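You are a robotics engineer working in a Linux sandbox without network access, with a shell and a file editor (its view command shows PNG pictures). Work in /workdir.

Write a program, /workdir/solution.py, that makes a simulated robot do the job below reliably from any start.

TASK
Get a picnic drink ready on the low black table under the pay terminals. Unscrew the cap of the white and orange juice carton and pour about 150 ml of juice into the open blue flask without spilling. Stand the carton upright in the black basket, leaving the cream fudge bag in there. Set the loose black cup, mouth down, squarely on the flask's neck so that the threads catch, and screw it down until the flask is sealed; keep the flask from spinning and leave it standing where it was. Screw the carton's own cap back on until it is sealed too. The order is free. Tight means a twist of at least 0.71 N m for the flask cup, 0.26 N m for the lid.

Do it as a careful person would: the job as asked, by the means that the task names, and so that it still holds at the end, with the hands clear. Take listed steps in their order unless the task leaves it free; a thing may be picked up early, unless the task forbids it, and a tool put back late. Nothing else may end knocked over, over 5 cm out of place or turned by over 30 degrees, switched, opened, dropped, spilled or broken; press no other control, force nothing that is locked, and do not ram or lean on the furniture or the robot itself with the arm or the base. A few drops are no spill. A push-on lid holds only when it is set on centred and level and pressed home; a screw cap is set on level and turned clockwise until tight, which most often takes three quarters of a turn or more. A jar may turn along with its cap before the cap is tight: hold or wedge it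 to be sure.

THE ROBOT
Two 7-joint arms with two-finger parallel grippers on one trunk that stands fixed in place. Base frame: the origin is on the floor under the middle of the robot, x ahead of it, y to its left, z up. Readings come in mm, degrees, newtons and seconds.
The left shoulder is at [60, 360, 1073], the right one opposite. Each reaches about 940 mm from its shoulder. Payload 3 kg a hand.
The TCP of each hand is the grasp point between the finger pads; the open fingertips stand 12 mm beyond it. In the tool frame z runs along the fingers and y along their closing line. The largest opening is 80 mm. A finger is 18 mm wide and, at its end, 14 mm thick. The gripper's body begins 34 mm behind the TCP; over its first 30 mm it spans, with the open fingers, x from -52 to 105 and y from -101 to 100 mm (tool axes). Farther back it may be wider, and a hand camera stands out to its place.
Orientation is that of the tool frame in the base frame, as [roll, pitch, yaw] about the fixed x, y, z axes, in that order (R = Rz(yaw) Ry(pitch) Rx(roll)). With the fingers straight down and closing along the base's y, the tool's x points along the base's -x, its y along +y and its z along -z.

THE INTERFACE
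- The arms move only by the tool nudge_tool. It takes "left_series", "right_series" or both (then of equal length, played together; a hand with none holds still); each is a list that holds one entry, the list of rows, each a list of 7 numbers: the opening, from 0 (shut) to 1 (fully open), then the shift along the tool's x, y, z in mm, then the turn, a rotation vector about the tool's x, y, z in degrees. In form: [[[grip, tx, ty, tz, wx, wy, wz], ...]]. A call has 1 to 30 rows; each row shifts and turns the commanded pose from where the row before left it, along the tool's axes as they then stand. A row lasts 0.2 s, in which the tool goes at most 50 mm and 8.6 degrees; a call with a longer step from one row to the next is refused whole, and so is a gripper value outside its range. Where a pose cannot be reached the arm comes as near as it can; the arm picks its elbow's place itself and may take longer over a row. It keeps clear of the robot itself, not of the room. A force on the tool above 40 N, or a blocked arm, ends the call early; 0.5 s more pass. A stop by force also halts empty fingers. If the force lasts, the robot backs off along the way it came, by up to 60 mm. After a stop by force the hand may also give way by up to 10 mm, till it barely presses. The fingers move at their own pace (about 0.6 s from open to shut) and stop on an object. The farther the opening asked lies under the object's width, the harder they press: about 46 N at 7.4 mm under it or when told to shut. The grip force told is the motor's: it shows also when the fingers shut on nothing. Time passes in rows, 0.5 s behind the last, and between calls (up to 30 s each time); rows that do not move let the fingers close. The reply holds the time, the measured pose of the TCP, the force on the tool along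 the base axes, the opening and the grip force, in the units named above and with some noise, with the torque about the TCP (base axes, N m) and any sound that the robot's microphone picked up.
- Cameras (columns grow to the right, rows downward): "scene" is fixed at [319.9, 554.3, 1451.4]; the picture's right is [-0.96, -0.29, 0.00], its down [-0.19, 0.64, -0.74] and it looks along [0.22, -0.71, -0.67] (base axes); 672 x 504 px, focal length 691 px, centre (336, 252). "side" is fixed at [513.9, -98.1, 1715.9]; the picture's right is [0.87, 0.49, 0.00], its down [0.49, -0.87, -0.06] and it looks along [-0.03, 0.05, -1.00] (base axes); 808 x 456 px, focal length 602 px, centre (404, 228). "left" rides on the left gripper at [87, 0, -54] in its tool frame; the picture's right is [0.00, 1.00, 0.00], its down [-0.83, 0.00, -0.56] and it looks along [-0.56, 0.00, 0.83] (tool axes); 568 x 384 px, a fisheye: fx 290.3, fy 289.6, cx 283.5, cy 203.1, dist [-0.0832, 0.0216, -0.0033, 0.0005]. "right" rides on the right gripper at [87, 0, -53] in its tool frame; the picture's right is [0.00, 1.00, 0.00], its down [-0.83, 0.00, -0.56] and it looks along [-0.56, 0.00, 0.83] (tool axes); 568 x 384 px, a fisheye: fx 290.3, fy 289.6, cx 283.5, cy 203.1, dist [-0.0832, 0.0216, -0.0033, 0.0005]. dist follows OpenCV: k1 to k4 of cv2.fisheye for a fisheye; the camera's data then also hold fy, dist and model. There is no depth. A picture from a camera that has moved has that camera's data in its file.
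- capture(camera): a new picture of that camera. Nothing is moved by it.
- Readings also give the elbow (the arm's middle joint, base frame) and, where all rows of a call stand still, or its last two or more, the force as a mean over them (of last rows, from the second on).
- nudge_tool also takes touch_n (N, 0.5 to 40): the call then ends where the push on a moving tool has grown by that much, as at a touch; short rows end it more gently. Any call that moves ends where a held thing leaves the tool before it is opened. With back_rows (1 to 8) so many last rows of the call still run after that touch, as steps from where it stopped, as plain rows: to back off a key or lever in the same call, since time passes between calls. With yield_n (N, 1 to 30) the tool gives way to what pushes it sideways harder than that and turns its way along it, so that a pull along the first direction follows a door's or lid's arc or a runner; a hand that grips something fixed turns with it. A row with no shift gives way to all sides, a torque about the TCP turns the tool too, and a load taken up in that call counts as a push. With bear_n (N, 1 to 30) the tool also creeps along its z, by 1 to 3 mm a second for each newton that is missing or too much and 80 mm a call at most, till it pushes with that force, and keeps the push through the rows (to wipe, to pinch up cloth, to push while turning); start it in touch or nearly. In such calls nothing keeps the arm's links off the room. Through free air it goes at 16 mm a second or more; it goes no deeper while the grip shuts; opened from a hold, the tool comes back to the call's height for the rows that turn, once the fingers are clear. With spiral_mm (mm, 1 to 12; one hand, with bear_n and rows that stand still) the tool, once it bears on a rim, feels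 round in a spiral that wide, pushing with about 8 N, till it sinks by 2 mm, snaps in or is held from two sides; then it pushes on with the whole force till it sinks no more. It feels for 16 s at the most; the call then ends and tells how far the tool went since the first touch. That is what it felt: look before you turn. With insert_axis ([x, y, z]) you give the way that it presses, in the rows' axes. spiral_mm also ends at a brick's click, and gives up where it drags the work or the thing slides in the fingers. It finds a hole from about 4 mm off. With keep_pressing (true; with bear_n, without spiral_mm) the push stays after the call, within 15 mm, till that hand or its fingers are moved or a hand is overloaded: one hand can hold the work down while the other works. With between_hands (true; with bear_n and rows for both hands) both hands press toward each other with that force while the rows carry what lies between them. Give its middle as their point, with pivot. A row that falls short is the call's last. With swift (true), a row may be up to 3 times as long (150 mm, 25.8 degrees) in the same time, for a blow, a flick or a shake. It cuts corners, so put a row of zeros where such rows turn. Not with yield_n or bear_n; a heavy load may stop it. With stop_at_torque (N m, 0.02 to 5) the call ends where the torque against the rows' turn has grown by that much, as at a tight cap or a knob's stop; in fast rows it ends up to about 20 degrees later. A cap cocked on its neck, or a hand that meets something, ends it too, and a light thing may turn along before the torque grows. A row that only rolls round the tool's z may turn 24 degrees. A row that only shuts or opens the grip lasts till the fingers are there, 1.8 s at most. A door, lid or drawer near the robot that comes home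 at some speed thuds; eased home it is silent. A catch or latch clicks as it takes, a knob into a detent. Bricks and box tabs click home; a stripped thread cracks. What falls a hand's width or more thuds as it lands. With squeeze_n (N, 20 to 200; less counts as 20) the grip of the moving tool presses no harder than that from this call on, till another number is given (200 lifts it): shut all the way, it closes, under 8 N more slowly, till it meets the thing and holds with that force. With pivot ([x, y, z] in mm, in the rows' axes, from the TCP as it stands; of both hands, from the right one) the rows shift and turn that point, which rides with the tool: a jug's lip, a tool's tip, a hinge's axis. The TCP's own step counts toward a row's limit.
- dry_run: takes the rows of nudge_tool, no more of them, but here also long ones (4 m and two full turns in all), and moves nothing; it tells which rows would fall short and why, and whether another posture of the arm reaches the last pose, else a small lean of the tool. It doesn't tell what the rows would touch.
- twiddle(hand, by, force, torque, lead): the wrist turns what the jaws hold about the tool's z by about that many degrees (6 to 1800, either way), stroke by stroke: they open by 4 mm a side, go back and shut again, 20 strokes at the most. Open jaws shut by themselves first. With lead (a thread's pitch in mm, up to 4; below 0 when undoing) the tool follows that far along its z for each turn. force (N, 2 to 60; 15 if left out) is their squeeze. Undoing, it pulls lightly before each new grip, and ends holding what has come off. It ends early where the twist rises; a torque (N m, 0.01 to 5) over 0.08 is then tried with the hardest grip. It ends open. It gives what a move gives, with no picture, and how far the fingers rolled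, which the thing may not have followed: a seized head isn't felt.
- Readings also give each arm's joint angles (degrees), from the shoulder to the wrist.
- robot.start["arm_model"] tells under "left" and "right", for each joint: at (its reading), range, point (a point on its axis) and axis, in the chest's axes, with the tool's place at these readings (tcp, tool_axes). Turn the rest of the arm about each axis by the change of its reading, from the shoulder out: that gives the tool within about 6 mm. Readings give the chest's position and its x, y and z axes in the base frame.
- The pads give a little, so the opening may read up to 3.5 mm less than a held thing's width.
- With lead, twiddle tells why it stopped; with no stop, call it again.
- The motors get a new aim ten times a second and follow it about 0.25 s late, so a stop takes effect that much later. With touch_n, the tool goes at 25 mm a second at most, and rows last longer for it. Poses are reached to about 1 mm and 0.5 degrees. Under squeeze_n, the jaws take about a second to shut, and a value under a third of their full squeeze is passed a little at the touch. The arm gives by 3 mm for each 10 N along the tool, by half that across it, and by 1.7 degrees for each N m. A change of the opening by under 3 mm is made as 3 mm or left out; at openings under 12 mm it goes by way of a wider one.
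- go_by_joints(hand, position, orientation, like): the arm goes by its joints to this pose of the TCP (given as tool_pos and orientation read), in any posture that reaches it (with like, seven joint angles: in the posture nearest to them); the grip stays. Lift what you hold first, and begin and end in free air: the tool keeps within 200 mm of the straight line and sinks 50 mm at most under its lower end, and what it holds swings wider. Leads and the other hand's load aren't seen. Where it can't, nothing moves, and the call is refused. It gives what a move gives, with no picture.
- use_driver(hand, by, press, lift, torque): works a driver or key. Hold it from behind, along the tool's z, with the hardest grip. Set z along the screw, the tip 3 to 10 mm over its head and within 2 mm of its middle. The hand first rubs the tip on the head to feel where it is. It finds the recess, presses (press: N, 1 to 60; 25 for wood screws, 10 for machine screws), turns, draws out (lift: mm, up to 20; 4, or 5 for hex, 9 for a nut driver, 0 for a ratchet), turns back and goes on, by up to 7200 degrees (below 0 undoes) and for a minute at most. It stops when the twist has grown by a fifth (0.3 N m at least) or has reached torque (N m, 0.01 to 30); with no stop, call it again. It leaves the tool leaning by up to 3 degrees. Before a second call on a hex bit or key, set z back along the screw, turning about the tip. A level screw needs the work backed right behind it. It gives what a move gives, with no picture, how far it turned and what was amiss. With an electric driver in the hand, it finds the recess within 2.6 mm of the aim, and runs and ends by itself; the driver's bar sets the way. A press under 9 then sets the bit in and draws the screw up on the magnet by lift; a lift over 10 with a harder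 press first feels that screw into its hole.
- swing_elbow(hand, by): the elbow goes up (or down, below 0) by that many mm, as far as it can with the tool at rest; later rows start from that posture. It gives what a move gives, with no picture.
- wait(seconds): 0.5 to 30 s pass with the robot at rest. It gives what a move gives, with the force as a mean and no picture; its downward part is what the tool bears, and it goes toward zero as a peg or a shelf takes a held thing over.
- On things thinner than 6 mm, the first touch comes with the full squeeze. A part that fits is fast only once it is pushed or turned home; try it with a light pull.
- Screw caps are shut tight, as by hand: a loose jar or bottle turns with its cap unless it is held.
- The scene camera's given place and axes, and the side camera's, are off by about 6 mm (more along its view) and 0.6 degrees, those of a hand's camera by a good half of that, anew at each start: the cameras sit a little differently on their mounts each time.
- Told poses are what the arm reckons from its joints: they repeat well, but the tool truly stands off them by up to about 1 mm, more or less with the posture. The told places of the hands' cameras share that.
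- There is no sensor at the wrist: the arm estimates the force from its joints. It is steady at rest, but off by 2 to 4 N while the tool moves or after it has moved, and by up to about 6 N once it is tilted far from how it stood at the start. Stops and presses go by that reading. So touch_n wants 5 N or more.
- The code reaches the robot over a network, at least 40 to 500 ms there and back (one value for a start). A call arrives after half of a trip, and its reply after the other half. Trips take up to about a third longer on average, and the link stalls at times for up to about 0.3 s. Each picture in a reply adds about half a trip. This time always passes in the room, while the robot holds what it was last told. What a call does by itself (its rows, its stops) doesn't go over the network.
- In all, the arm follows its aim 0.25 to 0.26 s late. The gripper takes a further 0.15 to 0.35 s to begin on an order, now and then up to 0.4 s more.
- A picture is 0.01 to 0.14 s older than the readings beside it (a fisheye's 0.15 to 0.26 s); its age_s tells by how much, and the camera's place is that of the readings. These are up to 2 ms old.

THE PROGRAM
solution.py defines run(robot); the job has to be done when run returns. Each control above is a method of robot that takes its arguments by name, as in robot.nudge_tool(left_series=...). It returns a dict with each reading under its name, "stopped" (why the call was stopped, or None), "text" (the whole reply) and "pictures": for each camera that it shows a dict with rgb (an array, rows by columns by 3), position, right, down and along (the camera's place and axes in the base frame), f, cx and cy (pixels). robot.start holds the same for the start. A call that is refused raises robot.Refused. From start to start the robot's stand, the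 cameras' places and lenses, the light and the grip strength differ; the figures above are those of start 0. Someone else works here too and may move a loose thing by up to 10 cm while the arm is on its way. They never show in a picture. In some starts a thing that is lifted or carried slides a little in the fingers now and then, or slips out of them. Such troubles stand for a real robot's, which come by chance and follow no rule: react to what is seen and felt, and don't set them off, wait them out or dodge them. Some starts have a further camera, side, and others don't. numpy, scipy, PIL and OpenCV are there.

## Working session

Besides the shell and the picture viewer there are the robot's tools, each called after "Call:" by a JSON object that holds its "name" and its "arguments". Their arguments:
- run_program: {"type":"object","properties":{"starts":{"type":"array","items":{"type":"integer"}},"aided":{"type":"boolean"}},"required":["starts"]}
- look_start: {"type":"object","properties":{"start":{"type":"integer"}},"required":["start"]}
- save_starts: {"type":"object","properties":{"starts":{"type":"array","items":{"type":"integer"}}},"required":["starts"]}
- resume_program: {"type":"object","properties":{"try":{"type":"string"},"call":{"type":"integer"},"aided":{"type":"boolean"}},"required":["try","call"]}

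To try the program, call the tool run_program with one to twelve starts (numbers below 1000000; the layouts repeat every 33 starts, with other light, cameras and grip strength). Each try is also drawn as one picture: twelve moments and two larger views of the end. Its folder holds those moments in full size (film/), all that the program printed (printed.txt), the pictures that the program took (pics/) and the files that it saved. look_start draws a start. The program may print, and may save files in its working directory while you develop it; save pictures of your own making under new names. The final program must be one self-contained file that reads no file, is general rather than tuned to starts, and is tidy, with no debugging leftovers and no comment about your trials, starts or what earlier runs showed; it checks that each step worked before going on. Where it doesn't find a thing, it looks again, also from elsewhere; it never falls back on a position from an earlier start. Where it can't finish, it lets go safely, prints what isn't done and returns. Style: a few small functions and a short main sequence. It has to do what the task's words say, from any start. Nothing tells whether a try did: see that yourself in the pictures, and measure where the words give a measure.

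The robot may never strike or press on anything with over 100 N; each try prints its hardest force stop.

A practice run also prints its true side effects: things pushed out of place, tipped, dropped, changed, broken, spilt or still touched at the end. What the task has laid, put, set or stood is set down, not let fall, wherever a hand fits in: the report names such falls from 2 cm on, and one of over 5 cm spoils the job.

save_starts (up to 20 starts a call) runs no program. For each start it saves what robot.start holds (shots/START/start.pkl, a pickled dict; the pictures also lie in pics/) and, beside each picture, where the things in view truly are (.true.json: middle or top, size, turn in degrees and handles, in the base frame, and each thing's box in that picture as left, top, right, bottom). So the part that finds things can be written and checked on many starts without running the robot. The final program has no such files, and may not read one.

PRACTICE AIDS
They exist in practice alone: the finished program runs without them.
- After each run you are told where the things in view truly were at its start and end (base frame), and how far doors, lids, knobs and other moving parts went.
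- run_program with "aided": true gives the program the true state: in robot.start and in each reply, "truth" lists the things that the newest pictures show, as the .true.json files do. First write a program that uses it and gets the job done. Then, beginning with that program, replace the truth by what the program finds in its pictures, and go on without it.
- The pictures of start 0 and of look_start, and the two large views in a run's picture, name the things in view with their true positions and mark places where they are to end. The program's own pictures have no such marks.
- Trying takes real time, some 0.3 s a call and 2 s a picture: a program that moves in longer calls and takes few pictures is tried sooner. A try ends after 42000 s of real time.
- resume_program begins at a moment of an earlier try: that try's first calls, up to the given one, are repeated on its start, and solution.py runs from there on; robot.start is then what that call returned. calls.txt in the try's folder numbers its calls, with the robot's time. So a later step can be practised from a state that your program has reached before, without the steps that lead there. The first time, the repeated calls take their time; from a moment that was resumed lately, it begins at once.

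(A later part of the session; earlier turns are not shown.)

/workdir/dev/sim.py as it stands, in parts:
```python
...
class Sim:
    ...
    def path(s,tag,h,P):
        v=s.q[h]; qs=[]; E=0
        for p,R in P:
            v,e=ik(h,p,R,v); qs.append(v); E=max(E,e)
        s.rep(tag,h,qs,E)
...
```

Call:
{"name": "run_program", "arguments": {"starts": [236,237,238,239,240,241,242,243,244,245,246,247]}}

```text
start 236: the program ran to its end; ended at 568 s after 270 calls; force stops 0; side effects: none; picture: runs/030_start236/film.png
truly, at the start (base frame, mm): juice carton middle [570.0, 130.0, 672.0], turned -180.0 degrees; vacuum flask middle [619.0, -145.0, 682.0], turned -180.0 degrees; black plastic basket top [693.0, 56.0, 558.0], turned -101.0 degrees; left terminal finish key middle [616.0, -211.0, 1010.0], slid to -0.0 (shut 0.0, open 3.0); left terminal remove key middle [625.0, -183.0, 1010.0], slid to -0.0 (shut 0.0, open 3.0); left terminal cancel key middle [634.0, -156.0, 1010.0], slid to -0.0 (shut 0.0, open 3.0); right terminal cancel key middle [531.0, -469.0, 1010.0], slid to -0.0 (shut 0.0, open 3.0); right terminal remove key middle [522.0, -497.0, 1010.0], slid to -0.0 (shut 0.0, open 3.0); right terminal finish key middle [513.0, -524.0, 1010.0], slid to -0.0 (shut 0.0, open 3.0); lid middle [570.0, 130.0, 787.0], turned -180.0 degrees
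truly, at the end (base frame, mm): juice carton middle [689.0, 73.0, 676.0], turned 170.0 degrees; vacuum flask middle [617.0, -150.0, 682.0], turned 176.0 degrees; black plastic basket top [693.0, 56.0, 558.0], turned -101.0 degrees; flask cup middle [617.0, -150.0, 787.0], turned 174.0 degrees; lid middle [689.0, 73.0, 791.0], turned 69.0 degrees; left terminal cancel key middle [634.0, -156.0, 1010.0], slid to -0.0 (shut 0.0, open 3.0); left terminal remove key middle [625.0, -183.0, 1010.0], slid to -0.0 (shut 0.0, open 3.0); left terminal finish key middle [616.0, -211.0, 1010.0], slid to -0.0 (shut 0.0, open 3.0); fudge bag middle [681.0, -20.0, 604.0], turned -99.0 degrees; laminated offer sheet middle [612.0, 5.0, 555.0], turned -100.0 degrees; black plastic basket middle [693.0, 56.0, 598.0], turned -105.0 degrees; right terminal cancel key middle [531.0, -469.0, 1010.0], slid to -0.0 (shut 0.0, open 3.0); right terminal remove key middle [522.0, -497.0, 1010.0], slid to -0.0 (shut 0.0, open 3.0)
truly, parts that move: left terminal finish key slides from 0 (shut) to 3 (open) mm: -0 at the start, -0 to -0 on the way, -0 at the end; left terminal remove key slides from 0 (shut) to 3 (open) mm: -0 at the start, -0 to -0 on the way, -0 at the end; left terminal cancel key slides from 0 (shut) to 3 (open) mm: -0 at the start, -0 to -0 on the way, -0 at the end; right terminal cancel key slides from 0 (shut) to 3 (open) mm: -0 at the start, -0 to -0 on the way, -0 at the end; right terminal remove key slides from 0 (shut) to 3 (open) mm: -0 at the start, -0 to -0 on the way, -0 at the end; right terminal finish key slides from 0 (shut) to 3 (open) mm: -0 at the start, -0 to -0 on the way, -0 at the end
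Poured about 152 ml.
Done: the juice is in the flask, the carton is in the basket, and both are sealed.

start 237: the program ran to its end; ended at 408 s after 195 calls; force stops 0; side effects: open juice broken; open juice is still touched; open juice/cap is still touched; picture: runs/030_start237/film.png
truly, at the start (base frame, mm): juice carton middle [570.0, 80.0, 672.0], turned 180.0 degrees; vacuum flask middle [619.0, -195.0, 682.0], turned 180.0 degrees; black plastic basket top [693.0, 6.0, 558.0], turned -101.0 degrees; left terminal finish key middle [616.0, -261.0, 1010.0], slid to -0.0 (shut 0.0, open 3.0); left terminal remove key middle [625.0, -233.0, 1010.0], slid to -0.0 (shut 0.0, open 3.0); left terminal cancel key middle [634.0, -206.0, 1010.0], slid to -0.0 (shut 0.0, open 3.0); right terminal cancel key middle [531.0, -519.0, 1010.0], slid to -0.0 (shut 0.0, open 3.0); right terminal remove key middle [521.0, -547.0, 1010.0], slid to -0.0 (shut 0.0, open 3.0); lid middle [570.0, 80.0, 787.0], turned 180.0 degrees; right terminal finish key middle [512.0, -574.0, 1010.0], slid to -0.0 (shut 0.0, open 3.0)
truly, at the end (base frame, mm): juice carton middle [699.0, 26.0, 676.0], turned 168.0 degrees; vacuum flask middle [619.0, -195.0, 682.0], turned 180.0 degrees; black plastic basket top [692.0, 6.0, 558.0], turned -100.0 degrees; lid middle [636.0, 9.0, 726.0], turned 13.0 degrees; black plastic basket middle [692.0, 6.0, 598.0], turned -104.0 degrees; fudge bag middle [680.0, -71.0, 604.0], turned -98.0 degrees; laminated offer sheet middle [612.0, -45.0, 555.0], turned -101.0 degrees; left terminal cancel key middle [634.0, -206.0, 1010.0], slid to -0.0 (shut 0.0, open 3.0); left terminal remove key middle [625.0, -233.0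, 1010.0], slid to -0.0 (shut 0.0, open 3.0); flask cup middle [517.0, -150.0, 589.0], turned 180.0 degrees; left terminal finish key middle [616.0, -261.0, 1010.0], slid to -0.0 (shut 0.0, open 3.0); crumpled carrier bag middle [587.0, 75.0, 346.0], its own corners [[485.0, 152.0, 269.0], [452.0, 36.0, 272.0], [743.0, -9.0, 352.0], [748.0, 95.0, 364.0]], 61% lying open
truly, parts that move: left terminal finish key slides from 0 (shut) to 3 (open) mm: -0 at the start, -0 to -0 on the way, -0 at the end; left terminal remove key slides from 0 (shut) to 3 (open) mm: -0 at the start, -0 to -0 on the way, -0 at the end; left terminal cancel key slides from 0 (shut) to 3 (open) mm: -0 at the start, -0 to -0 on the way, -0 at the end; right terminal cancel key slides from 0 (shut) to 3 (open) mm: -0 at the start, -0 to -0 on the way, -0 at the end; right terminal remove key slides from 0 (shut) to 3 (open) mm: -0 at the start, -0 to -0 on the way, -0 at the end; right terminal finish key slides from 0 (shut) to 3 (open) mm: -0 at the start, -0 to -0 on the way, -0 at the end
Poured about 153 ml.
The right hand is not clear: the carton slipped out of the fingers
Stopped: the carton is not to be seen. Not done: screw the lid back on; set the cup on the flask; screw the cup down

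start 238: the program ran to its end; ended at 466 s after 267 calls; force stops 0; side effects: none; picture: runs/030_start238/film.png
truly, at the start (base frame, mm): juice carton middle [570.0, 180.0, 672.0], turned 180.0 degrees; vacuum flask middle [619.0, -95.0, 682.0], turned 180.0 degrees; black plastic basket top [693.0, 106.0, 558.0], turned -101.0 degrees; left terminal finish key middle [616.0, -161.0, 1010.0], slid to -0.0 (shut 0.0, open 3.0); left terminal remove key middle [625.0, -133.0, 1010.0], slid to -0.0 (shut 0.0, open 3.0); left terminal cancel key middle [634.0, -106.0, 1010.0], slid to -0.0 (shut 0.0, open 3.0); right terminal cancel key middle [531.0, -419.0, 1010.0], slid to -0.0 (shut 0.0, open 3.0); lid middle [570.0, 180.0, 787.0], turned 180.0 degrees; right terminal remove key middle [521.0, -447.0, 1010.0], slid to -0.0 (shut 0.0, open 3.0); right terminal finish key middle [512.0, -474.0, 1010.0], slid to -0.0 (shut 0.0, open 3.0)
truly, at the end (base frame, mm): juice carton middle [696.0, 124.0, 676.0], turned 169.0 degrees; vacuum flask middle [621.0, -96.0, 682.0], turned 174.0 degrees; black plastic basket top [693.0, 106.0, 558.0], turned -101.0 degrees; flask cup middle [621.0, -96.0, 787.0], turned 174.0 degrees; lid middle [696.0, 124.0, 791.0], turned 90.0 degrees; left terminal cancel key middle [634.0, -106.0, 1010.0], slid to -0.0 (shut 0.0, open 3.0); left terminal remove key middle [625.0, -133.0, 1010.0], slid to -0.0 (shut 0.0, open 3.0); left terminal finish key middle [616.0, -161.0, 1010.0], slid to -0.0 (shut 0.0, open 3.0); fudge bag middle [681.0, 29.0, 604.0], turned -99.0 degrees; laminated offer sheet middle [612.0, 55.0, 555.0], turned -100.0 degrees; black plastic basket middle [693.0, 106.0, 598.0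], turned -105.0 degrees; crumpled carrier bag middle [545.0, 4.0, 353.0], its own corners [[473.0, -91.0, 323.0], [571.0, -112.0, 350.0], [638.0, 91.0, 353.0], [521.0, 123.0, 323.0]], 62% lying open; right terminal cancel key middle [531.0, -419.0, 1010.0], slid to -0.0 (shut 0.0, open 3.0); right terminal remove key middle [521.0, -447.0, 1010.0], slid to -0.0 (shut 0.0, open 3.0)
truly, parts that move: left terminal finish key slides from 0 (shut) to 3 (open) mm: -0 at the start, -0 to -0 on the way, -0 at the end; left terminal remove key slides from 0 (shut) to 3 (open) mm: -0 at the start, -0 to -0 on the way, -0 at the end; left terminal cancel key slides from 0 (shut) to 3 (open) mm: -0 at the start, -0 to -0 on the way, -0 at the end; right terminal cancel key slides from 0 (shut) to 3 (open) mm: -0 at the start, -0 to -0 on the way, -0 at the end; right terminal remove key slides from 0 (shut) to 3 (open) mm: -0 at the start, -0 to -0 on the way, -0 at the end; right terminal finish key slides from 0 (shut) to 3 (open) mm: -0 at the start, -0 to -0 on the way, -0 at the end
Poured about 152 ml.
Done: the juice is in the flask, the carton is in the basket, and both are sealed.

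start 239: the program ran to its end; ended at 496 s after 266 calls; force stops 0; side effects: none; picture: runs/030_start239/film.png
truly, at the start (base frame, mm): juice carton middle [570.0, 130.0, 672.0], turned 180.0 degrees; vacuum flask middle [619.0, -145.0, 682.0], turned 180.0 degrees; black plastic basket top [693.0, 56.0, 558.0], turned -101.0 degrees; left terminal finish key middle [616.0, -211.0, 1010.0], slid to -0.0 (shut 0.0, open 3.0); left terminal remove key middle [625.0, -183.0, 1010.0], slid to -0.0 (shut 0.0, open 3.0); left terminal cancel key middle [634.0, -156.0, 1010.0], slid to -0.0 (shut 0.0, open 3.0); right terminal cancel key middle [531.0, -469.0, 1010.0], slid to -0.0 (shut 0.0, open 3.0); right terminal remove key middle [521.0, -497.0, 1010.0], slid to -0.0 (shut 0.0, open 3.0); right terminal finish key middle [512.0, -524.0, 1010.0], slid to -0.0 (shut 0.0, open 3.0); lid middle [570.0, 130.0, 787.0], turned 180.0 degrees
truly, at the end (base frame, mm): juice carton middle [695.0, 68.0, 676.0], turned 170.0 degrees; vacuum flask middle [617.0, -142.0, 682.0], turned 173.0 degrees; black plastic basket top [693.0, 56.0, 558.0], turned -101.0 degrees; flask cup middle [617.0, -142.0, 787.0], turned 169.0 degrees; lid middle [695.0, 68.0, 791.0], turned 73.0 degrees; left terminal cancel key middle [634.0, -156.0, 1010.0], slid to -0.0 (shut 0.0, open 3.0); left terminal remove key middle [625.0, -183.0, 1010.0], slid to -0.0 (shut 0.0, open 3.0); left terminal finish key middle [616.0, -211.0, 1010.0], slid to -0.0 (shut 0.0, open 3.0); fudge bag middle [681.0, -21.0, 604.0], turned -99.0 degrees; laminated offer sheet middle [612.0, 5.0, 555.0], turned -100.0 degrees; black plastic basket middle [693.0, 56.0, 598.0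], turned -105.0 degrees; right terminal cancel key middle [531.0, -469.0, 1010.0], slid to -0.0 (shut 0.0, open 3.0); right terminal remove key middle [521.0, -497.0, 1010.0], slid to -0.0 (shut 0.0, open 3.0)
truly, parts that move: left terminal finish key slides from 0 (shut) to 3 (open) mm: -0 at the start, -0 to -0 on the way, -0 at the end; left terminal remove key slides from 0 (shut) to 3 (open) mm: -0 at the start, -0 to -0 on the way, -0 at the end; left terminal cancel key slides from 0 (shut) to 3 (open) mm: -0 at the start, -0 to -0 on the way, -0 at the end; right terminal cancel key slides from 0 (shut) to 3 (open) mm: -0 at the start, -0 to -0 on the way, -0 at the end; right terminal remove key slides from 0 (shut) to 3 (open) mm: -0 at the start, -0 to -0 on the way, -0 at the end; right terminal finish key slides from 0 (shut) to 3 (open) mm: -0 at the start, -0 to -0 on the way, -0 at the end
Poured about 151 ml.
Done: the juice is in the flask, the carton is in the basket, and both are sealed.

start 240: the program ran to its end; ended at 498 s after 270 calls; force stops 0; side effects: none; picture: runs/030_start240/film.png
truly, at the start (base frame, mm): juice carton middle [570.0, 80.0, 672.0], turned 180.0 degrees; vacuum flask middle [619.0, -195.0, 682.0], turned 180.0 degrees; black plastic basket top [693.0, 6.0, 558.0], turned -101.0 degrees; left terminal finish key middle [616.0, -261.0, 1010.0], slid to -0.0 (shut 0.0, open 3.0); left terminal remove key middle [625.0, -233.0, 1010.0], slid to -0.0 (shut 0.0, open 3.0); left terminal cancel key middle [634.0, -206.0, 1010.0], slid to -0.0 (shut 0.0, open 3.0); right terminal cancel key middle [531.0, -519.0, 1010.0], slid to -0.0 (shut 0.0, open 3.0); right terminal remove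 key middle [521.0, -547.0, 1010.0], slid to -0.0 (shut 0.0, open 3.0); lid middle [570.0, 80.0, 787.0], turned 180.0 degrees; right terminal finish key middle [512.0, -574.0, 1010.0], slid to -0.0 (shut 0.0, open 3.0)
truly, at the end (base frame, mm): juice carton middle [697.0, 27.0, 676.0], turned 169.0 degrees; vacuum flask middle [617.0, -196.0, 682.0], turned 173.0 degrees; black plastic basket top [693.0, 6.0, 558.0], turned -101.0 degrees; flask cup middle [617.0, -196.0, 787.0], turned 170.0 degrees; lid middle [697.0, 27.0, 791.0], turned 76.0 degrees; left terminal cancel key middle [634.0, -206.0, 1010.0], slid to -0.0 (shut 0.0, open 3.0); left terminal remove key middle [625.0, -233.0, 1010.0], slid to -0.0 (shut 0.0, open 3.0); left terminal finish key middle [616.0, -261.0, 1010.0], slid to -0.0 (shut 0.0, open 3.0); fudge bag middle [681.0, -71.0, 604.0], turned -99.0 degrees; laminated offer sheet middle [612.0, -45.0, 555.0], turned -101.0 degrees; black plastic basket middle [693.0, 6.0, 598.0], turned -105.0 degrees; right terminal cancel key middle [531.0, -519.0, 1010.0], slid to -0.0 (shut 0.0, open 3.0); right terminal remove key middle [521.0, -547.0, 1010.0], slid to -0.0 (shut 0.0, open 3.0)
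truly, parts that move: left terminal finish key slides from 0 (shut) to 3 (open) mm: -0 at the start, -0 to -0 on the way, -0 at the end; left terminal remove key slides from 0 (shut) to 3 (open) mm: -0 at the start, -0 to -0 on the way, -0 at the end; left terminal cancel key slides from 0 (shut) to 3 (open) mm: -0 at the start, -0 to -0 on the way, -0 at the end; right terminal cancel key slides from 0 (shut) to 3 (open) mm: -0 at the start, -0 to -0 on the way, -0 at the end; right terminal remove key slides from 0 (shut) to 3 (open) mm: -0 at the start, -0 to -0 on the way, -0 at the end; right terminal finish key slides from 0 (shut) to 3 (open) mm: -0 at the start, -0 to -0 on the way, -0 at the end
Poured about 151 ml.
Done: the juice is in the flask, the carton is in the basket, and both are sealed.

start 241: the program ran to its end; ended at 433 s after 265 calls; force stops 0; side effects: none; picture: runs/030_start241/film.png
truly, at the start (base frame, mm): juice carton middle [570.0, 180.0, 672.0], turned 180.0 degrees; vacuum flask middle [619.0, -95.0, 682.0], turned 180.0 degrees; black plastic basket top [693.0, 106.0, 558.0], turned -101.0 degrees; left terminal finish key middle [616.0, -161.0, 1010.0], slid to -0.0 (shut 0.0, open 3.0); left terminal remove key middle [625.0, -133.0, 1010.0], slid to -0.0 (shut 0.0, open 3.0); left terminal cancel key middle [634.0, -106.0, 1010.0], slid to -0.0 (shut 0.0, open 3.0); right terminal cancel key middle [531.0, -419.0, 1010.0], slid to -0.0 (shut 0.0, open 3.0); right terminal remove key middle [521.0, -447.0, 1010.0], slid to -0.0 (shut 0.0, open 3.0); right terminal finish key middle [512.0, -474.0, 1010.0], slid to -0.0 (shut 0.0, open 3.0); lid middle [570.0, 180.0, 787.0], turned 180.0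 degrees
truly, at the end (base frame, mm): juice carton middle [693.0, 125.0, 676.0], turned 169.0 degrees; vacuum flask middle [616.0, -98.0, 682.0], turned 176.0 degrees; black plastic basket top [693.0, 106.0, 558.0], turned -101.0 degrees; flask cup middle [617.0, -98.0, 787.0], turned 175.0 degrees; lid middle [693.0, 125.0, 791.0], turned 75.0 degrees; left terminal cancel key middle [634.0, -106.0, 1010.0], slid to -0.0 (shut 0.0, open 3.0); left terminal remove key middle [625.0, -133.0, 1010.0], slid to -0.0 (shut 0.0, open 3.0); left terminal finish key middle [616.0, -161.0, 1010.0], slid to -0.0 (shut 0.0, open 3.0); fudge bag middle [681.0, 29.0, 604.0], turned -99.0 degrees; laminated offer sheet middle [612.0, 55.0, 555.0], turned -101.0 degrees; black plastic basket middle [693.0, 106.0, 598.0], turned -105.0 degrees; right terminal cancel key middle [531.0, -419.0, 1010.0], slid to -0.0 (shut 0.0, open 3.0); right terminal remove key middle [521.0, -447.0, 1010.0], slid to -0.0 (shut 0.0, open 3.0)
truly, parts that move: left terminal finish key slides from 0 (shut) to 3 (open) mm: -0 at the start, -0 to -0 on the way, -0 at the end; left terminal remove key slides from 0 (shut) to 3 (open) mm: -0 at the start, -0 to -0 on the way, -0 at the end; left terminal cancel key slides from 0 (shut) to 3 (open) mm: -0 at the start, -0 to -0 on the way, -0 at the end; right terminal cancel key slides from 0 (shut) to 3 (open) mm: -0 at the start, -0 to -0 on the way, -0 at the end; right terminal remove key slides from 0 (shut) to 3 (open) mm: -0 at the start, -0 to -0 on the way, -0 at the end; right terminal finish key slides from 0 (shut) to 3 (open) mm: -0 at the start, -0 to -0 on the way, -0 at the end
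Poured about 151 ml.
Done: the juice is in the flask, the carton is in the basket, and both are sealed.

start 242: the program ran to its end; ended at 484 s after 263 calls; force stops 0; side effects: none; picture: runs/030_start242/film.png
truly, at the start (base frame, mm): juice carton middle [570.0, 130.0, 672.0], turned 180.0 degrees; vacuum flask middle [619.0, -145.0, 682.0], turned 180.0 degrees; black plastic basket top [693.0, 56.0, 558.0], turned -101.0 degrees; left terminal finish key middle [616.0, -211.0, 1010.0], slid to -0.0 (shut 0.0, open 3.0); left terminal remove key middle [625.0, -183.0, 1010.0], slid to -0.0 (shut 0.0, open 3.0); left terminal cancel key middle [634.0, -156.0, 1010.0], slid to -0.0 (shut 0.0, open 3.0); right terminal cancel key middle [531.0, -469.0, 1010.0], slid to -0.0 (shut 0.0, open 3.0); right terminal remove key middle [521.0, -497.0, 1010.0], slid to -0.0 (shut 0.0, open 3.0); right terminal finish key middle [512.0, -524.0, 1010.0], slid to -0.0 (shut 0.0, open 3.0); lid middle [570.0, 130.0, 787.0], turned 180.0 degrees
truly, at the end (base frame, mm): juice carton middle [701.0, 71.0, 676.0], turned 170.0 degrees; vacuum flask middle [619.0, -145.0, 682.0], turned 173.0 degrees; black plastic basket top [693.0, 56.0, 558.0], turned -100.0 degrees; flask cup middle [619.0, -145.0, 787.0], turned 173.0 degrees; lid middle [701.0, 71.0, 791.0], turned 78.0 degrees; left terminal cancel key middle [634.0, -156.0, 1010.0], slid to -0.0 (shut 0.0, open 3.0); left terminal remove key middle [625.0, -183.0, 1010.0], slid to -0.0 (shut 0.0, open 3.0); left terminal finish key middle [616.0, -211.0, 1010.0], slid to -0.0 (shut 0.0, open 3.0); fudge bag middle [681.0, -21.0, 604.0], turned -99.0 degrees; laminated offer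 sheet middle [612.0, 5.0, 555.0], turned -101.0 degrees; black plastic basket middle [693.0, 56.0, 598.0], turned -104.0 degrees; right terminal cancel key middle [531.0, -469.0, 1010.0], slid to -0.0 (shut 0.0, open 3.0); right terminal remove key middle [521.0, -497.0, 1010.0], slid to -0.0 (shut 0.0, open 3.0)
truly, parts that move: left terminal finish key slides from 0 (shut) to 3 (open) mm: -0 at the start, -0 to -0 on the way, -0 at the end; left terminal remove key slides from 0 (shut) to 3 (open) mm: -0 at the start, -0 to -0 on the way, -0 at the end; left terminal cancel key slides from 0 (shut) to 3 (open) mm: -0 at the start, -0 to -0 on the way, -0 at the end; right terminal cancel key slides from 0 (shut) to 3 (open) mm: -0 at the start, -0 to -0 on the way, -0 at the end; right terminal remove key slides from 0 (shut) to 3 (open) mm: -0 at the start, -0 to -0 on the way, -0 at the end; right terminal finish key slides from 0 (shut) to 3 (open) mm: -0 at the start, -0 to -0 on the way, -0 at the end
Poured about 150 ml.
Done: the juice is in the flask, the carton is in the basket, and both are sealed.

start 243: the program ran to its end; ended at 484 s after 274 calls; force stops 0; side effects: none; picture: runs/030_start243/film.png
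truly, at the start (base frame, mm): juice carton middle [570.0, 80.0, 672.0], turned -180.0 degrees; vacuum flask middle [619.0, -195.0, 682.0], turned -180.0 degrees; black plastic basket top [693.0, 6.0, 558.0], turned -101.0 degrees; left terminal finish key middle [616.0, -261.0, 1010.0], slid to -0.0 (shut 0.0, open 3.0); left terminal remove key middle [625.0, -233.0, 1010.0], slid to -0.0 (shut 0.0, open 3.0); left terminal cancel key middle [634.0, -206.0, 1010.0], slid to -0.0 (shut 0.0, open 3.0); right terminal cancel key middle [531.0, -519.0, 1010.0], slid to -0.0 (shut 0.0, open 3.0); right terminal remove key middle [522.0, -547.0, 1010.0], slid to -0.0 (shut 0.0, open 3.0); right terminal finish key middle [513.0, -574.0, 1010.0], slid to -0.0 (shut 0.0, open 3.0); lid middle [570.0, 80.0, 787.0], turned -180.0 degrees
truly, at the end (base frame, mm): juice carton middle [696.0, 25.0, 676.0], turned 169.0 degrees; vacuum flask middle [620.0, -196.0, 682.0], turned 174.0 degrees; black plastic basket top [693.0, 6.0, 558.0], turned -101.0 degrees; flask cup middle [620.0, -196.0, 787.0], turned 174.0 degrees; lid middle [696.0, 25.0, 791.0], turned 78.0 degrees; left terminal cancel key middle [634.0, -206.0, 1010.0], slid to -0.0 (shut 0.0, open 3.0); left terminal remove key middle [625.0, -233.0, 1010.0], slid to -0.0 (shut 0.0, open 3.0); left terminal finish key middle [616.0, -261.0, 1010.0], slid to -0.0 (shut 0.0, open 3.0); fudge bag middle [681.0, -71.0, 604.0], turned -99.0 degrees; laminated offer sheet middle [612.0, -45.0, 555.0], turned -101.0 degrees; black plastic basket middle [693.0, 6.0, 598.0], turned -105.0 degrees; crumpled carrier bag middle [545.0, -96.0, 353.0], its own corners [[473.0, -191.0, 323.0], [571.0, -211.0, 350.0],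 [638.0, -9.0, 353.0], [521.0, 23.0, 323.0]], 62% lying open; right terminal remove key middle [522.0, -547.0, 1010.0], slid to -0.0 (shut 0.0, open 3.0)
truly, parts that move: left terminal finish key slides from 0 (shut) to 3 (open) mm: -0 at the start, -0 to -0 on the way, -0 at the end; left terminal remove key slides from 0 (shut) to 3 (open) mm: -0 at the start, -0 to -0 on the way, -0 at the end; left terminal cancel key slides from 0 (shut) to 3 (open) mm: -0 at the start, -0 to -0 on the way, -0 at the end; right terminal cancel key slides from 0 (shut) to 3 (open) mm: -0 at the start, -0 to -0 on the way, -0 at the end; right terminal remove key slides from 0 (shut) to 3 (open) mm: -0 at the start, -0 to -0 on the way, -0 at the end; right terminal finish key slides from 0 (shut) to 3 (open) mm: -0 at the start, -0 to -0 on the way, -0 at the end
Poured about 151 ml.
Done: the juice is in the flask, the carton is in the basket, and both are sealed.

start 244: the program ran to its end; ended at 435 s after 264 calls; force stops 0; side effects: none; picture: runs/030_start244/film.png
truly, at the start (base frame, mm): juice carton middle [570.0, 180.0, 672.0], turned 180.0 degrees; vacuum flask middle [619.0, -95.0, 682.0], turned 180.0 degrees; black plastic basket top [693.0, 106.0, 558.0], turned -101.0 degrees; left terminal finish key middle [616.0, -161.0, 1010.0], slid to -0.0 (shut 0.0, open 3.0); left terminal remove key middle [625.0, -133.0, 1010.0], slid to -0.0 (shut 0.0, open 3.0); left terminal cancel key middle [634.0, -106.0, 1010.0], slid to -0.0 (shut 0.0, open 3.0); right terminal cancel key middle [531.0, -419.0, 1010.0], slid to -0.0 (shut 0.0, open 3.0); right terminal remove key middle [521.0, -447.0, 1010.0], slid to -0.0 (shut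 0.0, open 3.0); right terminal finish key middle [512.0, -474.0, 1010.0], slid to -0.0 (shut 0.0, open 3.0); lid middle [570.0, 180.0, 787.0], turned 180.0 degrees
truly, at the end (base frame, mm): juice carton middle [698.0, 122.0, 676.0], turned 170.0 degrees; vacuum flask middle [621.0, -94.0, 682.0], turned 172.0 degrees; black plastic basket top [693.0, 106.0, 558.0], turned -101.0 degrees; flask cup middle [621.0, -94.0, 787.0], turned 172.0 degrees; lid middle [698.0, 122.0, 791.0], turned 87.0 degrees; left terminal cancel key middle [634.0, -106.0, 1010.0], slid to -0.0 (shut 0.0, open 3.0); left terminal remove key middle [625.0, -133.0, 1010.0], slid to -0.0 (shut 0.0, open 3.0); left terminal finish key middle [616.0, -161.0, 1010.0], slid to -0.0 (shut 0.0, open 3.0); fudge bag middle [681.0, 29.0, 604.0], turned -99.0 degrees; laminated offer sheet middle [612.0, 55.0, 555.0], turned -101.0 degrees; black plastic basket middle [693.0, 106.0, 598.0], turned -105.0 degrees; right terminal cancel key middle [531.0, -419.0, 1010.0], slid to -0.0 (shut 0.0, open 3.0); right terminal remove key middle [521.0, -447.0, 1010.0], slid to -0.0 (shut 0.0, open 3.0)
truly, parts that move: left terminal finish key slides from 0 (shut) to 3 (open) mm: -0 at the start, -0 to -0 on the way, -0 at the end; left terminal remove key slides from 0 (shut) to 3 (open) mm: -0 at the start, -0 to -0 on the way, -0 at the end; left terminal cancel key slides from 0 (shut) to 3 (open) mm: -0 at the start, -0 to -0 on the way, -0 at the end; right terminal cancel key slides from 0 (shut) to 3 (open) mm: -0 at the start, -0 to -0 on the way, -0 at the end; right terminal remove key slides from 0 (shut) to 3 (open) mm: -0 at the start, -0 to -0 on the way, -0 at the end; right terminal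 finish key slides from 0 (shut) to 3 (open) mm: -0 at the start, -0 to -0 on the way, -0 at the end
Poured about 149 ml.
Done: the juice is in the flask, the carton is in the basket, and both are sealed.

start 245: the program ran to its end; ended at 460 s after 278 calls; force stops 0; side effects: none; picture: runs/030_start245/film.png
truly, at the start (base frame, mm): juice carton middle [570.0, 130.0, 672.0], turned 180.0 degrees; vacuum flask middle [619.0, -145.0, 682.0], turned 180.0 degrees; black plastic basket top [693.0, 56.0, 558.0], turned -101.0 degrees; left terminal finish key middle [616.0, -211.0, 1010.0], slid to -0.0 (shut 0.0, open 3.0); left terminal remove key middle [625.0, -183.0, 1010.0], slid to -0.0 (shut 0.0, open 3.0); left terminal cancel key middle [634.0, -156.0, 1010.0], slid to -0.0 (shut 0.0, open 3.0); right terminal cancel key middle [531.0, -469.0, 1010.0], slid to -0.0 (shut 0.0, open 3.0); lid middle [570.0, 130.0, 787.0], turned 180.0 degrees; right terminal remove key middle [521.0, -497.0, 1010.0], slid to -0.0 (shut 0.0, open 3.0); right terminal finish key middle [512.0, -524.0, 1010.0], slid to -0.0 (shut 0.0, open 3.0)
truly, at the end (base frame, mm): juice carton middle [697.0, 75.0, 676.0], turned 169.0 degrees; vacuum flask middle [619.0, -144.0, 682.0], turned 175.0 degrees; black plastic basket top [693.0, 56.0, 558.0], turned -101.0 degrees; flask cup middle [619.0, -144.0, 787.0], turned 170.0 degrees; lid middle [697.0, 75.0, 791.0], turned 72.0 degrees; left terminal cancel key middle [634.0, -156.0, 1010.0], slid to -0.0 (shut 0.0, open 3.0); left terminal remove key middle [625.0, -183.0, 1010.0], slid to -0.0 (shut 0.0, open 3.0); left terminal finish key middle [616.0, -211.0, 1010.0], slid to -0.0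 (shut 0.0, open 3.0); fudge bag middle [681.0, -21.0, 604.0], turned -99.0 degrees; laminated offer sheet middle [612.0, 5.0, 555.0], turned -101.0 degrees; black plastic basket middle [693.0, 56.0, 598.0], turned -105.0 degrees; right terminal cancel key middle [531.0, -469.0, 1010.0], slid to -0.0 (shut 0.0, open 3.0); right terminal remove key middle [521.0, -497.0, 1010.0], slid to -0.0 (shut 0.0, open 3.0)
truly, parts that move: left terminal finish key slides from 0 (shut) to 3 (open) mm: -0 at the start, -0 to -0 on the way, -0 at the end; left terminal remove key slides from 0 (shut) to 3 (open) mm: -0 at the start, -0 to -0 on the way, -0 at the end; left terminal cancel key slides from 0 (shut) to 3 (open) mm: -0 at the start, -0 to -0 on the way, -0 at the end; right terminal cancel key slides from 0 (shut) to 3 (open) mm: -0 at the start, -0 to -0 on the way, -0 at the end; right terminal remove key slides from 0 (shut) to 3 (open) mm: -0 at the start, -0 to -0 on the way, -0 at the end; right terminal finish key slides from 0 (shut) to 3 (open) mm: -0 at the start, -0 to -0 on the way, -0 at the end
Poured about 151 ml.
Once more: the cup slipped out of the fingers.
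Done: the juice is in the flask, the carton is in the basket, and both are sealed.

start 246: the program ran to its end; ended at 439 s after 268 calls; force stops 0; side effects: none; picture: runs/030_start246/film.png
truly, at the start (base frame, mm): juice carton middle [570.0, 80.0, 672.0], turned -180.0 degrees; vacuum flask middle [619.0, -195.0, 682.0], turned -180.0 degrees; black plastic basket top [693.0, 6.0, 558.0], turned -101.0 degrees; left terminal finish key middle [616.0, -261.0, 1010.0], slid to -0.0 (shut 0.0, open 3.0); left terminal remove key middle [625.0, -233.0, 1010.0], slid to -0.0 (shut 0.0, open 3.0); left terminal cancel key middle [634.0, -206.0, 1010.0], slid to -0.0 (shut 0.0, open 3.0); right terminal cancel key middle [531.0, -519.0, 1010.0], slid to -0.0 (shut 0.0, open 3.0); right terminal remove key middle [522.0, -547.0, 1010.0], slid to -0.0 (shut 0.0, open 3.0); right terminal finish key middle [513.0, -574.0, 1010.0], slid to -0.0 (shut 0.0, open 3.0); lid middle [570.0, 80.0, 787.0], turned -180.0 degrees
truly, at the end (base frame, mm): juice carton middle [701.0, 19.0, 676.0], turned 169.0 degrees; vacuum flask middle [618.0, -199.0, 682.0], turned 176.0 degrees; black plastic basket top [693.0, 6.0, 558.0], turned -101.0 degrees; flask cup middle [618.0, -199.0, 787.0], turned 176.0 degrees; lid middle [701.0, 19.0, 791.0], turned 82.0 degrees; left terminal cancel key middle [634.0, -206.0, 1010.0], slid to -0.0 (shut 0.0, open 3.0); left terminal remove key middle [625.0, -233.0, 1010.0], slid to -0.0 (shut 0.0, open 3.0); left terminal finish key middle [616.0, -261.0, 1010.0], slid to -0.0 (shut 0.0, open 3.0); fudge bag middle [681.0, -71.0, 604.0], turned -99.0 degrees; laminated offer sheet middle [612.0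, -45.0, 555.0], turned -100.0 degrees; black plastic basket middle [693.0, 6.0, 598.0], turned -105.0 degrees; right terminal cancel key middle [531.0, -519.0, 1010.0], slid to -0.0 (shut 0.0, open 3.0); right terminal remove key middle [522.0, -547.0, 1010.0], slid to -0.0 (shut 0.0, open 3.0)
truly, parts that move: left terminal finish key slides from 0 (shut) to 3 (open) mm: -0 at the start, -0 to -0 on the way, -0 at the end; left terminal remove key slides from 0 (shut) to 3 (open) mm: -0 at the start, -0 to -0 on the way, -0 at the end; left terminal cancel key slides from 0 (shut) to 3 (open) mm: -0 at the start, -0 to -0 on the way, -0 at the end; right terminal cancel key slides from 0 (shut) to 3 (open) mm: -0 at the start, -0 to -0 on the way, -0 at the end; right terminal remove key slides from 0 (shut) to 3 (open) mm: -0 at the start, -0 to -0 on the way, -0 at the end; right terminal finish key slides from 0 (shut) to 3 (open) mm: -0 at the start, -0 to -0 on the way, -0 at the end
Poured about 150 ml.
Done: the juice is in the flask, the carton is in the basket, and both are sealed.

start 247: the program ran to its end; ended at 622 s after 320 calls; force stops 0; side effects: none; picture: runs/030_start247/film.png
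truly, at the start (base frame, mm): juice carton middle [570.0, 180.0, 672.0], turned 180.0 degrees; vacuum flask middle [619.0, -95.0, 682.0], turned 180.0 degrees; black plastic basket top [693.0, 106.0, 558.0], turned -101.0 degrees; left terminal finish key middle [616.0, -161.0, 1010.0], slid to -0.0 (shut 0.0, open 3.0); left terminal remove key middle [625.0, -133.0, 1010.0], slid to -0.0 (shut 0.0, open 3.0); left terminal cancel key middle [634.0, -106.0, 1010.0], slid to -0.0 (shut 0.0, open 3.0); right terminal cancel key middle [531.0, -419.0, 1010.0], slid to -0.0 (shut 0.0, open 3.0); right terminal remove key middle [521.0, -447.0, 1010.0], slid to -0.0 (shut 0.0, open 3.0); right terminal finish key middle [512.0, -474.0, 1010.0], slid to -0.0 (shut 0.0, open 3.0); lid middle [570.0, 180.0, 787.0], turned 180.0 degrees
truly, at the end (base frame, mm): juice carton middle [699.0, 126.0, 676.0], turned 169.0 degrees; vacuum flask middle [618.0, -91.0, 682.0], turned 172.0 degrees; black plastic basket top [693.0, 106.0, 558.0], turned -101.0 degrees; flask cup middle [618.0, -91.0, 787.0], turned 172.0 degrees; lid middle [699.0, 126.0, 791.0], turned -4.0 degrees; left terminal cancel key middle [634.0, -106.0, 1010.0], slid to -0.0 (shut 0.0, open 3.0); left terminal remove key middle [625.0, -133.0, 1010.0], slid to -0.0 (shut 0.0, open 3.0); left terminal finish key middle [616.0, -161.0, 1010.0], slid to -0.0 (shut 0.0, open 3.0); fudge bag middle [681.0, 29.0, 604.0], turned -99.0 degrees; laminated offer sheet middle [612.0, 55.0, 555.0], turned -101.0 degrees; black plastic basket middle [693.0, 106.0, 598.0], turned -105.0 degrees; crumpled carrier bag middle [545.0, 4.0, 353.0], its own corners [[473.0, -91.0, 323.0], [571.0, -112.0, 350.0],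 [638.0, 91.0, 353.0], [521.0, 123.0, 323.0]], 62% lying open
truly, parts that move: left terminal finish key slides from 0 (shut) to 3 (open) mm: -0 at the start, -0 to -0 on the way, -0 at the end; left terminal remove key slides from 0 (shut) to 3 (open) mm: -0 at the start, -0 to -0 on the way, -0 at the end; left terminal cancel key slides from 0 (shut) to 3 (open) mm: -0 at the start, -0 to -0 on the way, -0 at the end; right terminal cancel key slides from 0 (shut) to 3 (open) mm: -0 at the start, -0 to -0 on the way, -0 at the end; right terminal remove key slides from 0 (shut) to 3 (open) mm: -0 at the start, -0 to -0 on the way, -0 at the end; right terminal finish key slides from 0 (shut) to 3 (open) mm: -0 at the start, -0 to -0 on the way, -0 at the end
Once more: the carton slid in the fingers.
Poured about 151 ml.
Once more: the cup slipped out of the fingers.
Done: the juice is in the flask, the carton is in the basket, and both are sealed.
```

```bash
cd /workdir; tail -52 runs/030_start237/calls.txt | tr '\n' ';'; echo; ls runs/030_start237/pics | tail -22 | tr '\n' ' '; echo; for d in runs/022_* runs/028_* runs/029_* runs/030_*; do echo -n "$(basename $d): "; awk '{ if ($4=="twiddle") printf "#%s %.1f  ", $1, $2-p; p=$2 }' $d/calls.txt; echo; done
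```

```text
144 229.8 s capture;145 231.8 s nudge_tool;146 232.0 s capture;147 233.4 s nudge_tool;148 233.6 s capture;149 235.4 s nudge_tool;150 239.2 s go_by_joints;151 241.9 s nudge_tool;152 242.1 s capture;153 243.2 s nudge_tool;154 243.4 s capture;155 245.6 s nudge_tool;156 245.7 s capture;157 247.9 s nudge_tool;158 249.8 s nudge_tool;159 249.9 s capture;160 256.7 s nudge_tool;161 263.4 s nudge_tool;162 268.1 s nudge_tool;163 269.4 s nudge_tool;164 270.5 s nudge_tool;165 272.6 s nudge_tool;166 274.8 s go_by_joints;167 275.9 s nudge_tool;168 276.0 s capture;169 277.9 s nudge_tool;170 278.1 s capture;171 279.8 s nudge_tool;172 280.0 s capture;173 281.2 s nudge_tool;174 281.3 s capture;175 283.7 s nudge_tool;176 300.6 s nudge_tool;177 333.4 s twiddle;178 385.4 s twiddle;179 386.7 s nudge_tool;180 388.6 s nudge_tool;181 389.8 s nudge_tool;182 393.3 s go_by_joints;183 394.4 s nudge_tool;184 394.6 s capture;185 396.1 s nudge_tool;186 396.3 s capture;187 398.0 s nudge_tool;188 398.2 s capture;189 399.9 s nudge_tool;190 400.1 s capture;191 401.8 s nudge_tool;192 401.9 s capture;193 403.8 s nudge_tool;194 405.8 s nudge_tool;195 407.5 s nudge_tool;
182_left.json 182_left.png 186_right.json 186_right.png 196_left.json 196_left.png 199_left.json 199_left.png 201_left.json 201_left.png 203_left.json 203_left.png 216_left.json 216_left.png 218_left.json 218_left.png 220_left.json 220_left.png 222_left.json 222_left.png 224_left.json 224_left.png 
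022_start200: #21 31.2  #181 27.8  
022_start201: #21 30.2  #172 28.2  
022_start202: #21 30.7  #174 46.7  
022_start203: #21 30.4  #176 28.2  
022_start204: #21 31.0  #143 27.9  
022_start205: #21 30.1  #196 27.6  
022_start206: #21 30.9  #191 35.6  
022_start207: #21 30.1  #180 26.8  
022_start208: #21 30.5  #170 26.9  
022_start209: #21 30.4  #179 28.1  
022_start210: #21 31.3  
022_start211: #21 31.0  #177 27.4  
028_start212: #21 30.3  #173 35.6  
028_start213: #21 30.7  #175 28.2  
028_start214: #21 30.1  #181 35.5  
028_start215: #21 30.1  #147 27.2  
028_start216: #21 30.6  #166 28.3  
028_start217: #21 30.4  #177 27.8  
028_start218: #21 30.3  #178 26.7  
028_start219: #21 30.3  #174 27.7  
028_start220: #21 30.6  #175 36.0  
028_start221: #21 31.3  #183 37.4  
028_start222: #21 30.5  #177 28.2  
028_start223: #21 30.4  #171 39.4  
029_start224: #21 30.1  #174 26.9  
029_start225: #21 30.7  #192 40.3  
029_start226: #21 30.2  #183 27.3  
029_start227: #21 30.9  #207 36.7  
029_start228: #21 30.5  #178 36.8  
029_start229: #21 31.1  #169 28.2  
029_start230: #21 30.7  #203 47.5  
029_start231: #21 30.2  #171 28.0  
029_start232: #21 30.7  #172 27.2  
029_start233: #21 31.2  #170 40.7  
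029_start234: #21 30.1  #179 27.7  
029_start235: #21 30.3  #176 28.0  
030_start236: #21 30.6  #174 26.9  
030_start237: #21 30.9  #177 32.8  #178 52.0  
030_start238: #21 31.0  #176 28.4  
030_start239: #21 30.1  #172 27.5  
030_start240: #21 30.4  #181 27.3  
030_start241: #21 30.1  #175 26.8  
030_start242: #21 30.8  #172 46.3  
030_start243: #21 31.2  #180 41.6  
030_start244: #21 30.4  #172 27.9  
030_start245: #21 30.6  #177 35.8  
030_start246: #21 31.3  #177 27.9  
030_start247: #21 30.2  #197 27.1  #209 30.8  #222 27.0  
```

View /workdir/runs/030_start237/film.png

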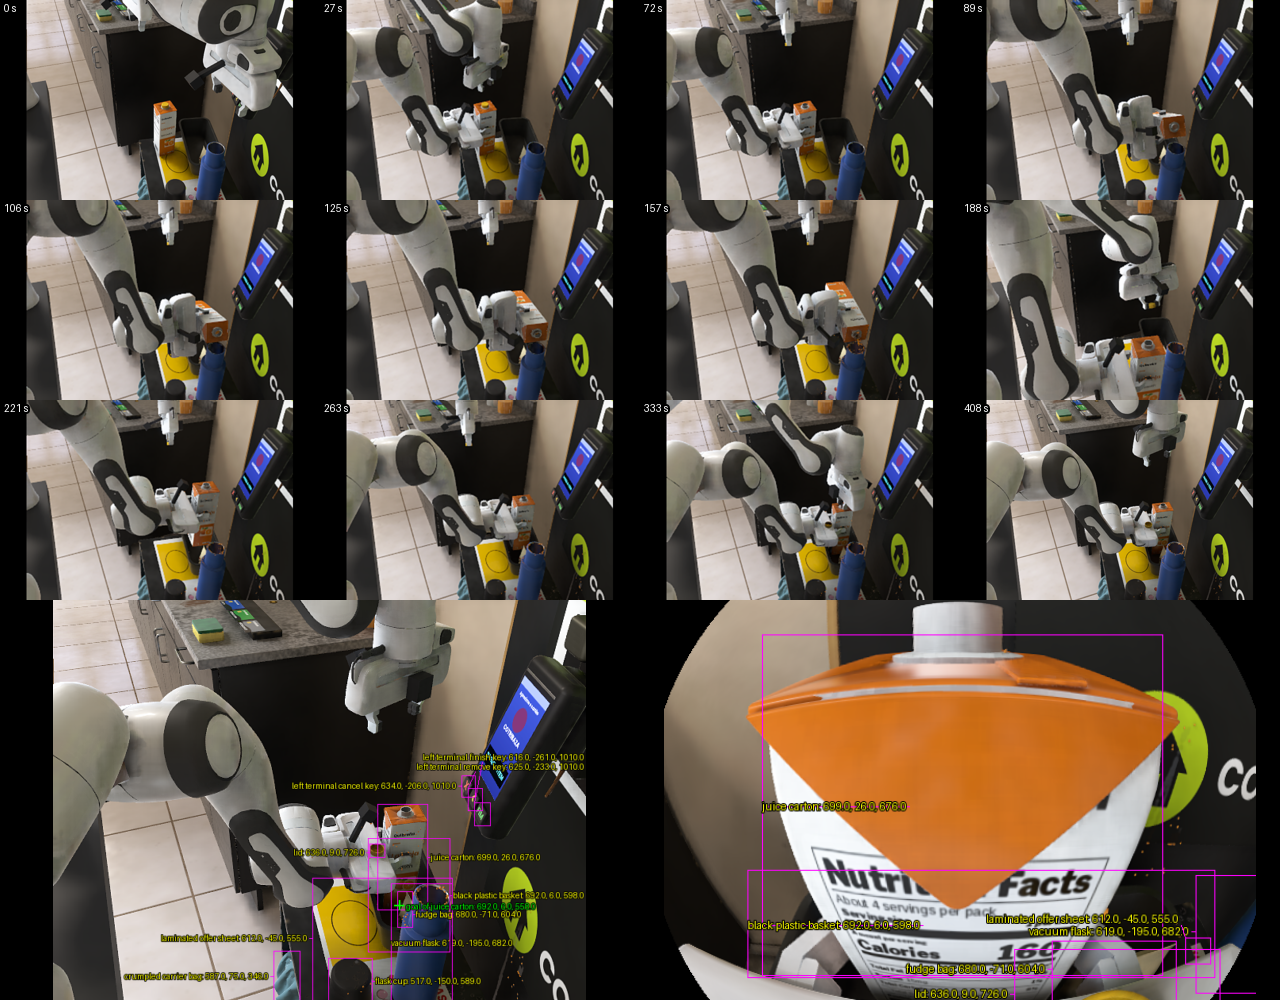

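```bash
cd /workdir; for d in runs/022_* runs/028_* runs/029_* runs/030_*; do echo -n "$(basename $d | cut -c10-): "; awk '{ d[$1]=$2-p; if ($4=="twiddle" && $1>30 && !f) {printf "%.1f %.1f %.1f | ", d[$1-2], d[$1-1], d[$1]; f=1}; p=$2 }' $d/calls.txt; done; echo; ls runs/030_start247/pics | grep png | tail -32 | tr '\n' ' '; cat dev/x_resume.py; python3 - <<'P'
import cv2,glob,os,numpy as np
fs=[f'runs/030_start237/pics/{n}.png' for n in ('186_right','196_left','199_left','201_left','203_left','216_left')]
ims=[]
for f in fs:
    im=cv2.imread(f); cv2.putText(im,os.path.basename(f),(5,20),0,.6,(0,255,255),2); ims.append(im)
cv2.imwrite('dev/lid237.png',np.vstack([np.hstack(ims[:3]),np.hstack(ims[3:])]))
P
```

```text
200: 2.5 17.0 27.8 | 201: 0.2 2.4 28.2 | 202: 0.3 2.6 46.7 | 203: 2.6 5.1 28.2 | 204: 0.2 2.7 27.9 | 205: 0.1 2.2 27.6 | 206: 2.5 17.0 35.6 | 207: 2.6 17.1 26.8 | 208: 2.2 16.8 26.9 | 209: 0.1 2.2 28.1 | 210: 211: 0.2 2.3 27.4 | 212: 0.2 2.5 35.6 | 213: 2.3 16.7 28.2 | 214: 2.3 16.7 35.5 | 215: 0.2 2.3 27.2 | 216: 0.5 2.7 28.3 | 217: 0.1 2.2 27.8 | 218: 2.2 16.8 26.7 | 219: 0.3 2.5 27.7 | 220: 0.1 2.4 36.0 | 221: 2.4 17.0 37.4 | 222: 0.1 2.2 28.2 | 223: 2.3 16.8 39.4 | 224: 2.3 16.8 26.9 | 225: 0.1 2.3 40.3 | 226: 2.3 16.8 27.3 | 227: 2.5 16.8 36.7 | 228: 0.0 2.3 36.8 | 229: 2.5 16.9 28.2 | 230: 0.4 2.6 47.5 | 231: 0.0 2.3 28.0 | 232: 2.4 16.9 27.2 | 233: 2.7 17.1 40.7 | 234: 0.0 2.3 27.7 | 235: 2.2 17.0 28.0 | 236: 2.8 17.2 26.9 | 237: 2.4 16.9 32.8 | 238: 0.2 2.4 28.4 | 239: 2.5 17.2 27.5 | 240: 2.5 17.3 27.3 | 241: 0.1 2.3 26.8 | 242: 2.4 16.9 46.3 | 243: 0.2 2.4 41.6 | 244: 2.2 16.7 27.9 | 245: 0.1 2.3 35.8 | 246: 0.1 2.3 27.9 | 247: 2.4 16.9 27.1 | 
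193_left.png 195_left.png 200_right.png 202_left.png 204_left.png 207_right.png 218_left.png 220_left.png 222_left.png 224_left.png 232_right.png 236_left.png 238_left.png 244_left.png 247_left.png 249_left.png 251_left.png 253_left.png 259_right.png 264_right.png 266_right.png 273_right.png 276_right.png 280_right.png 282_right.png 284_right.png 286_right.png 288_right.png 296_right.png 298_right.png 304_left.png 306_left.png def run(robot):
    print(robot.start['text'][:420], '...', robot.start['text'][-300:])
    known = dict(left=([[0.9999957644450943, 0.0027894755708287836, -0.0008306129729401363, -0.06359644060859182], [-0.0027900265312152217, 0.9999958881496043, -0.0006628995694080598, -1.2151287759900242], [0.0008287604154290786, 0.0006652141938921876, 0.9999994353229656, -1.5736910621847073], [0.0, 0.0, 0.0, 1.0]], [88.58960651304801, -1.86567012737288, -54.618011868937174]), right=([[0.9999906296538239, -0.004007412455421274, 0.0016374522773770104, 4.50783897732623], [0.0040072774636376466, 0.9999919671580683, 8.571269637271715e-05, 0.6043072999444803], [-0.0016377826101087267, -7.915016760613507e-05, 0.9999986557007828, 0.6039839486073788], [0.0, 0.0, 0.0, 1.0]], [85.66833793140074, 5.15802529954496, -52.74196170993332]))
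    def init(self, robot, side, readings):
        self.robot, self.side, self.readings, self.opening, self.load = robot, side, readings, 0, None
        self.mend, self.eye = map(np.array, known[side])
    Arm.__init__ = init; job = Job(robot); left, right = job.left, job.right
    job.carton.pose, job.flask.pose, job.basket.pose = frame((696, 71, 558.5), -10 * Z), frame((619, -145, 555)), frame((693, 56, 555), 75.7 * Z)
    job.cup.pose = frame((517, -100, 555)); job.lid.pose = frame((570, 130, 780))
    right.load, right.grasp = job.carton, inv(CARTON_GRIP)
    print(left.call('twiddle', hand='left', by=540, force=20, torque=LID_TWIST, lead=LID_PITCH)); print(left.readings['text'][:300], '...', left.readings['text'][-300:])
    left.grip(42); left.back_off(90); print(lid_is_down(job))
    right.release()
    right.move(frame(15 * Z) @ right.pose @ frame(-60 * Z), pace=20)
    left.jump(job.basket.station(PARKED), PARKED_POSTURE)
    for step, _ in STEPS[5:]:
        step(job)
    print('done')
```

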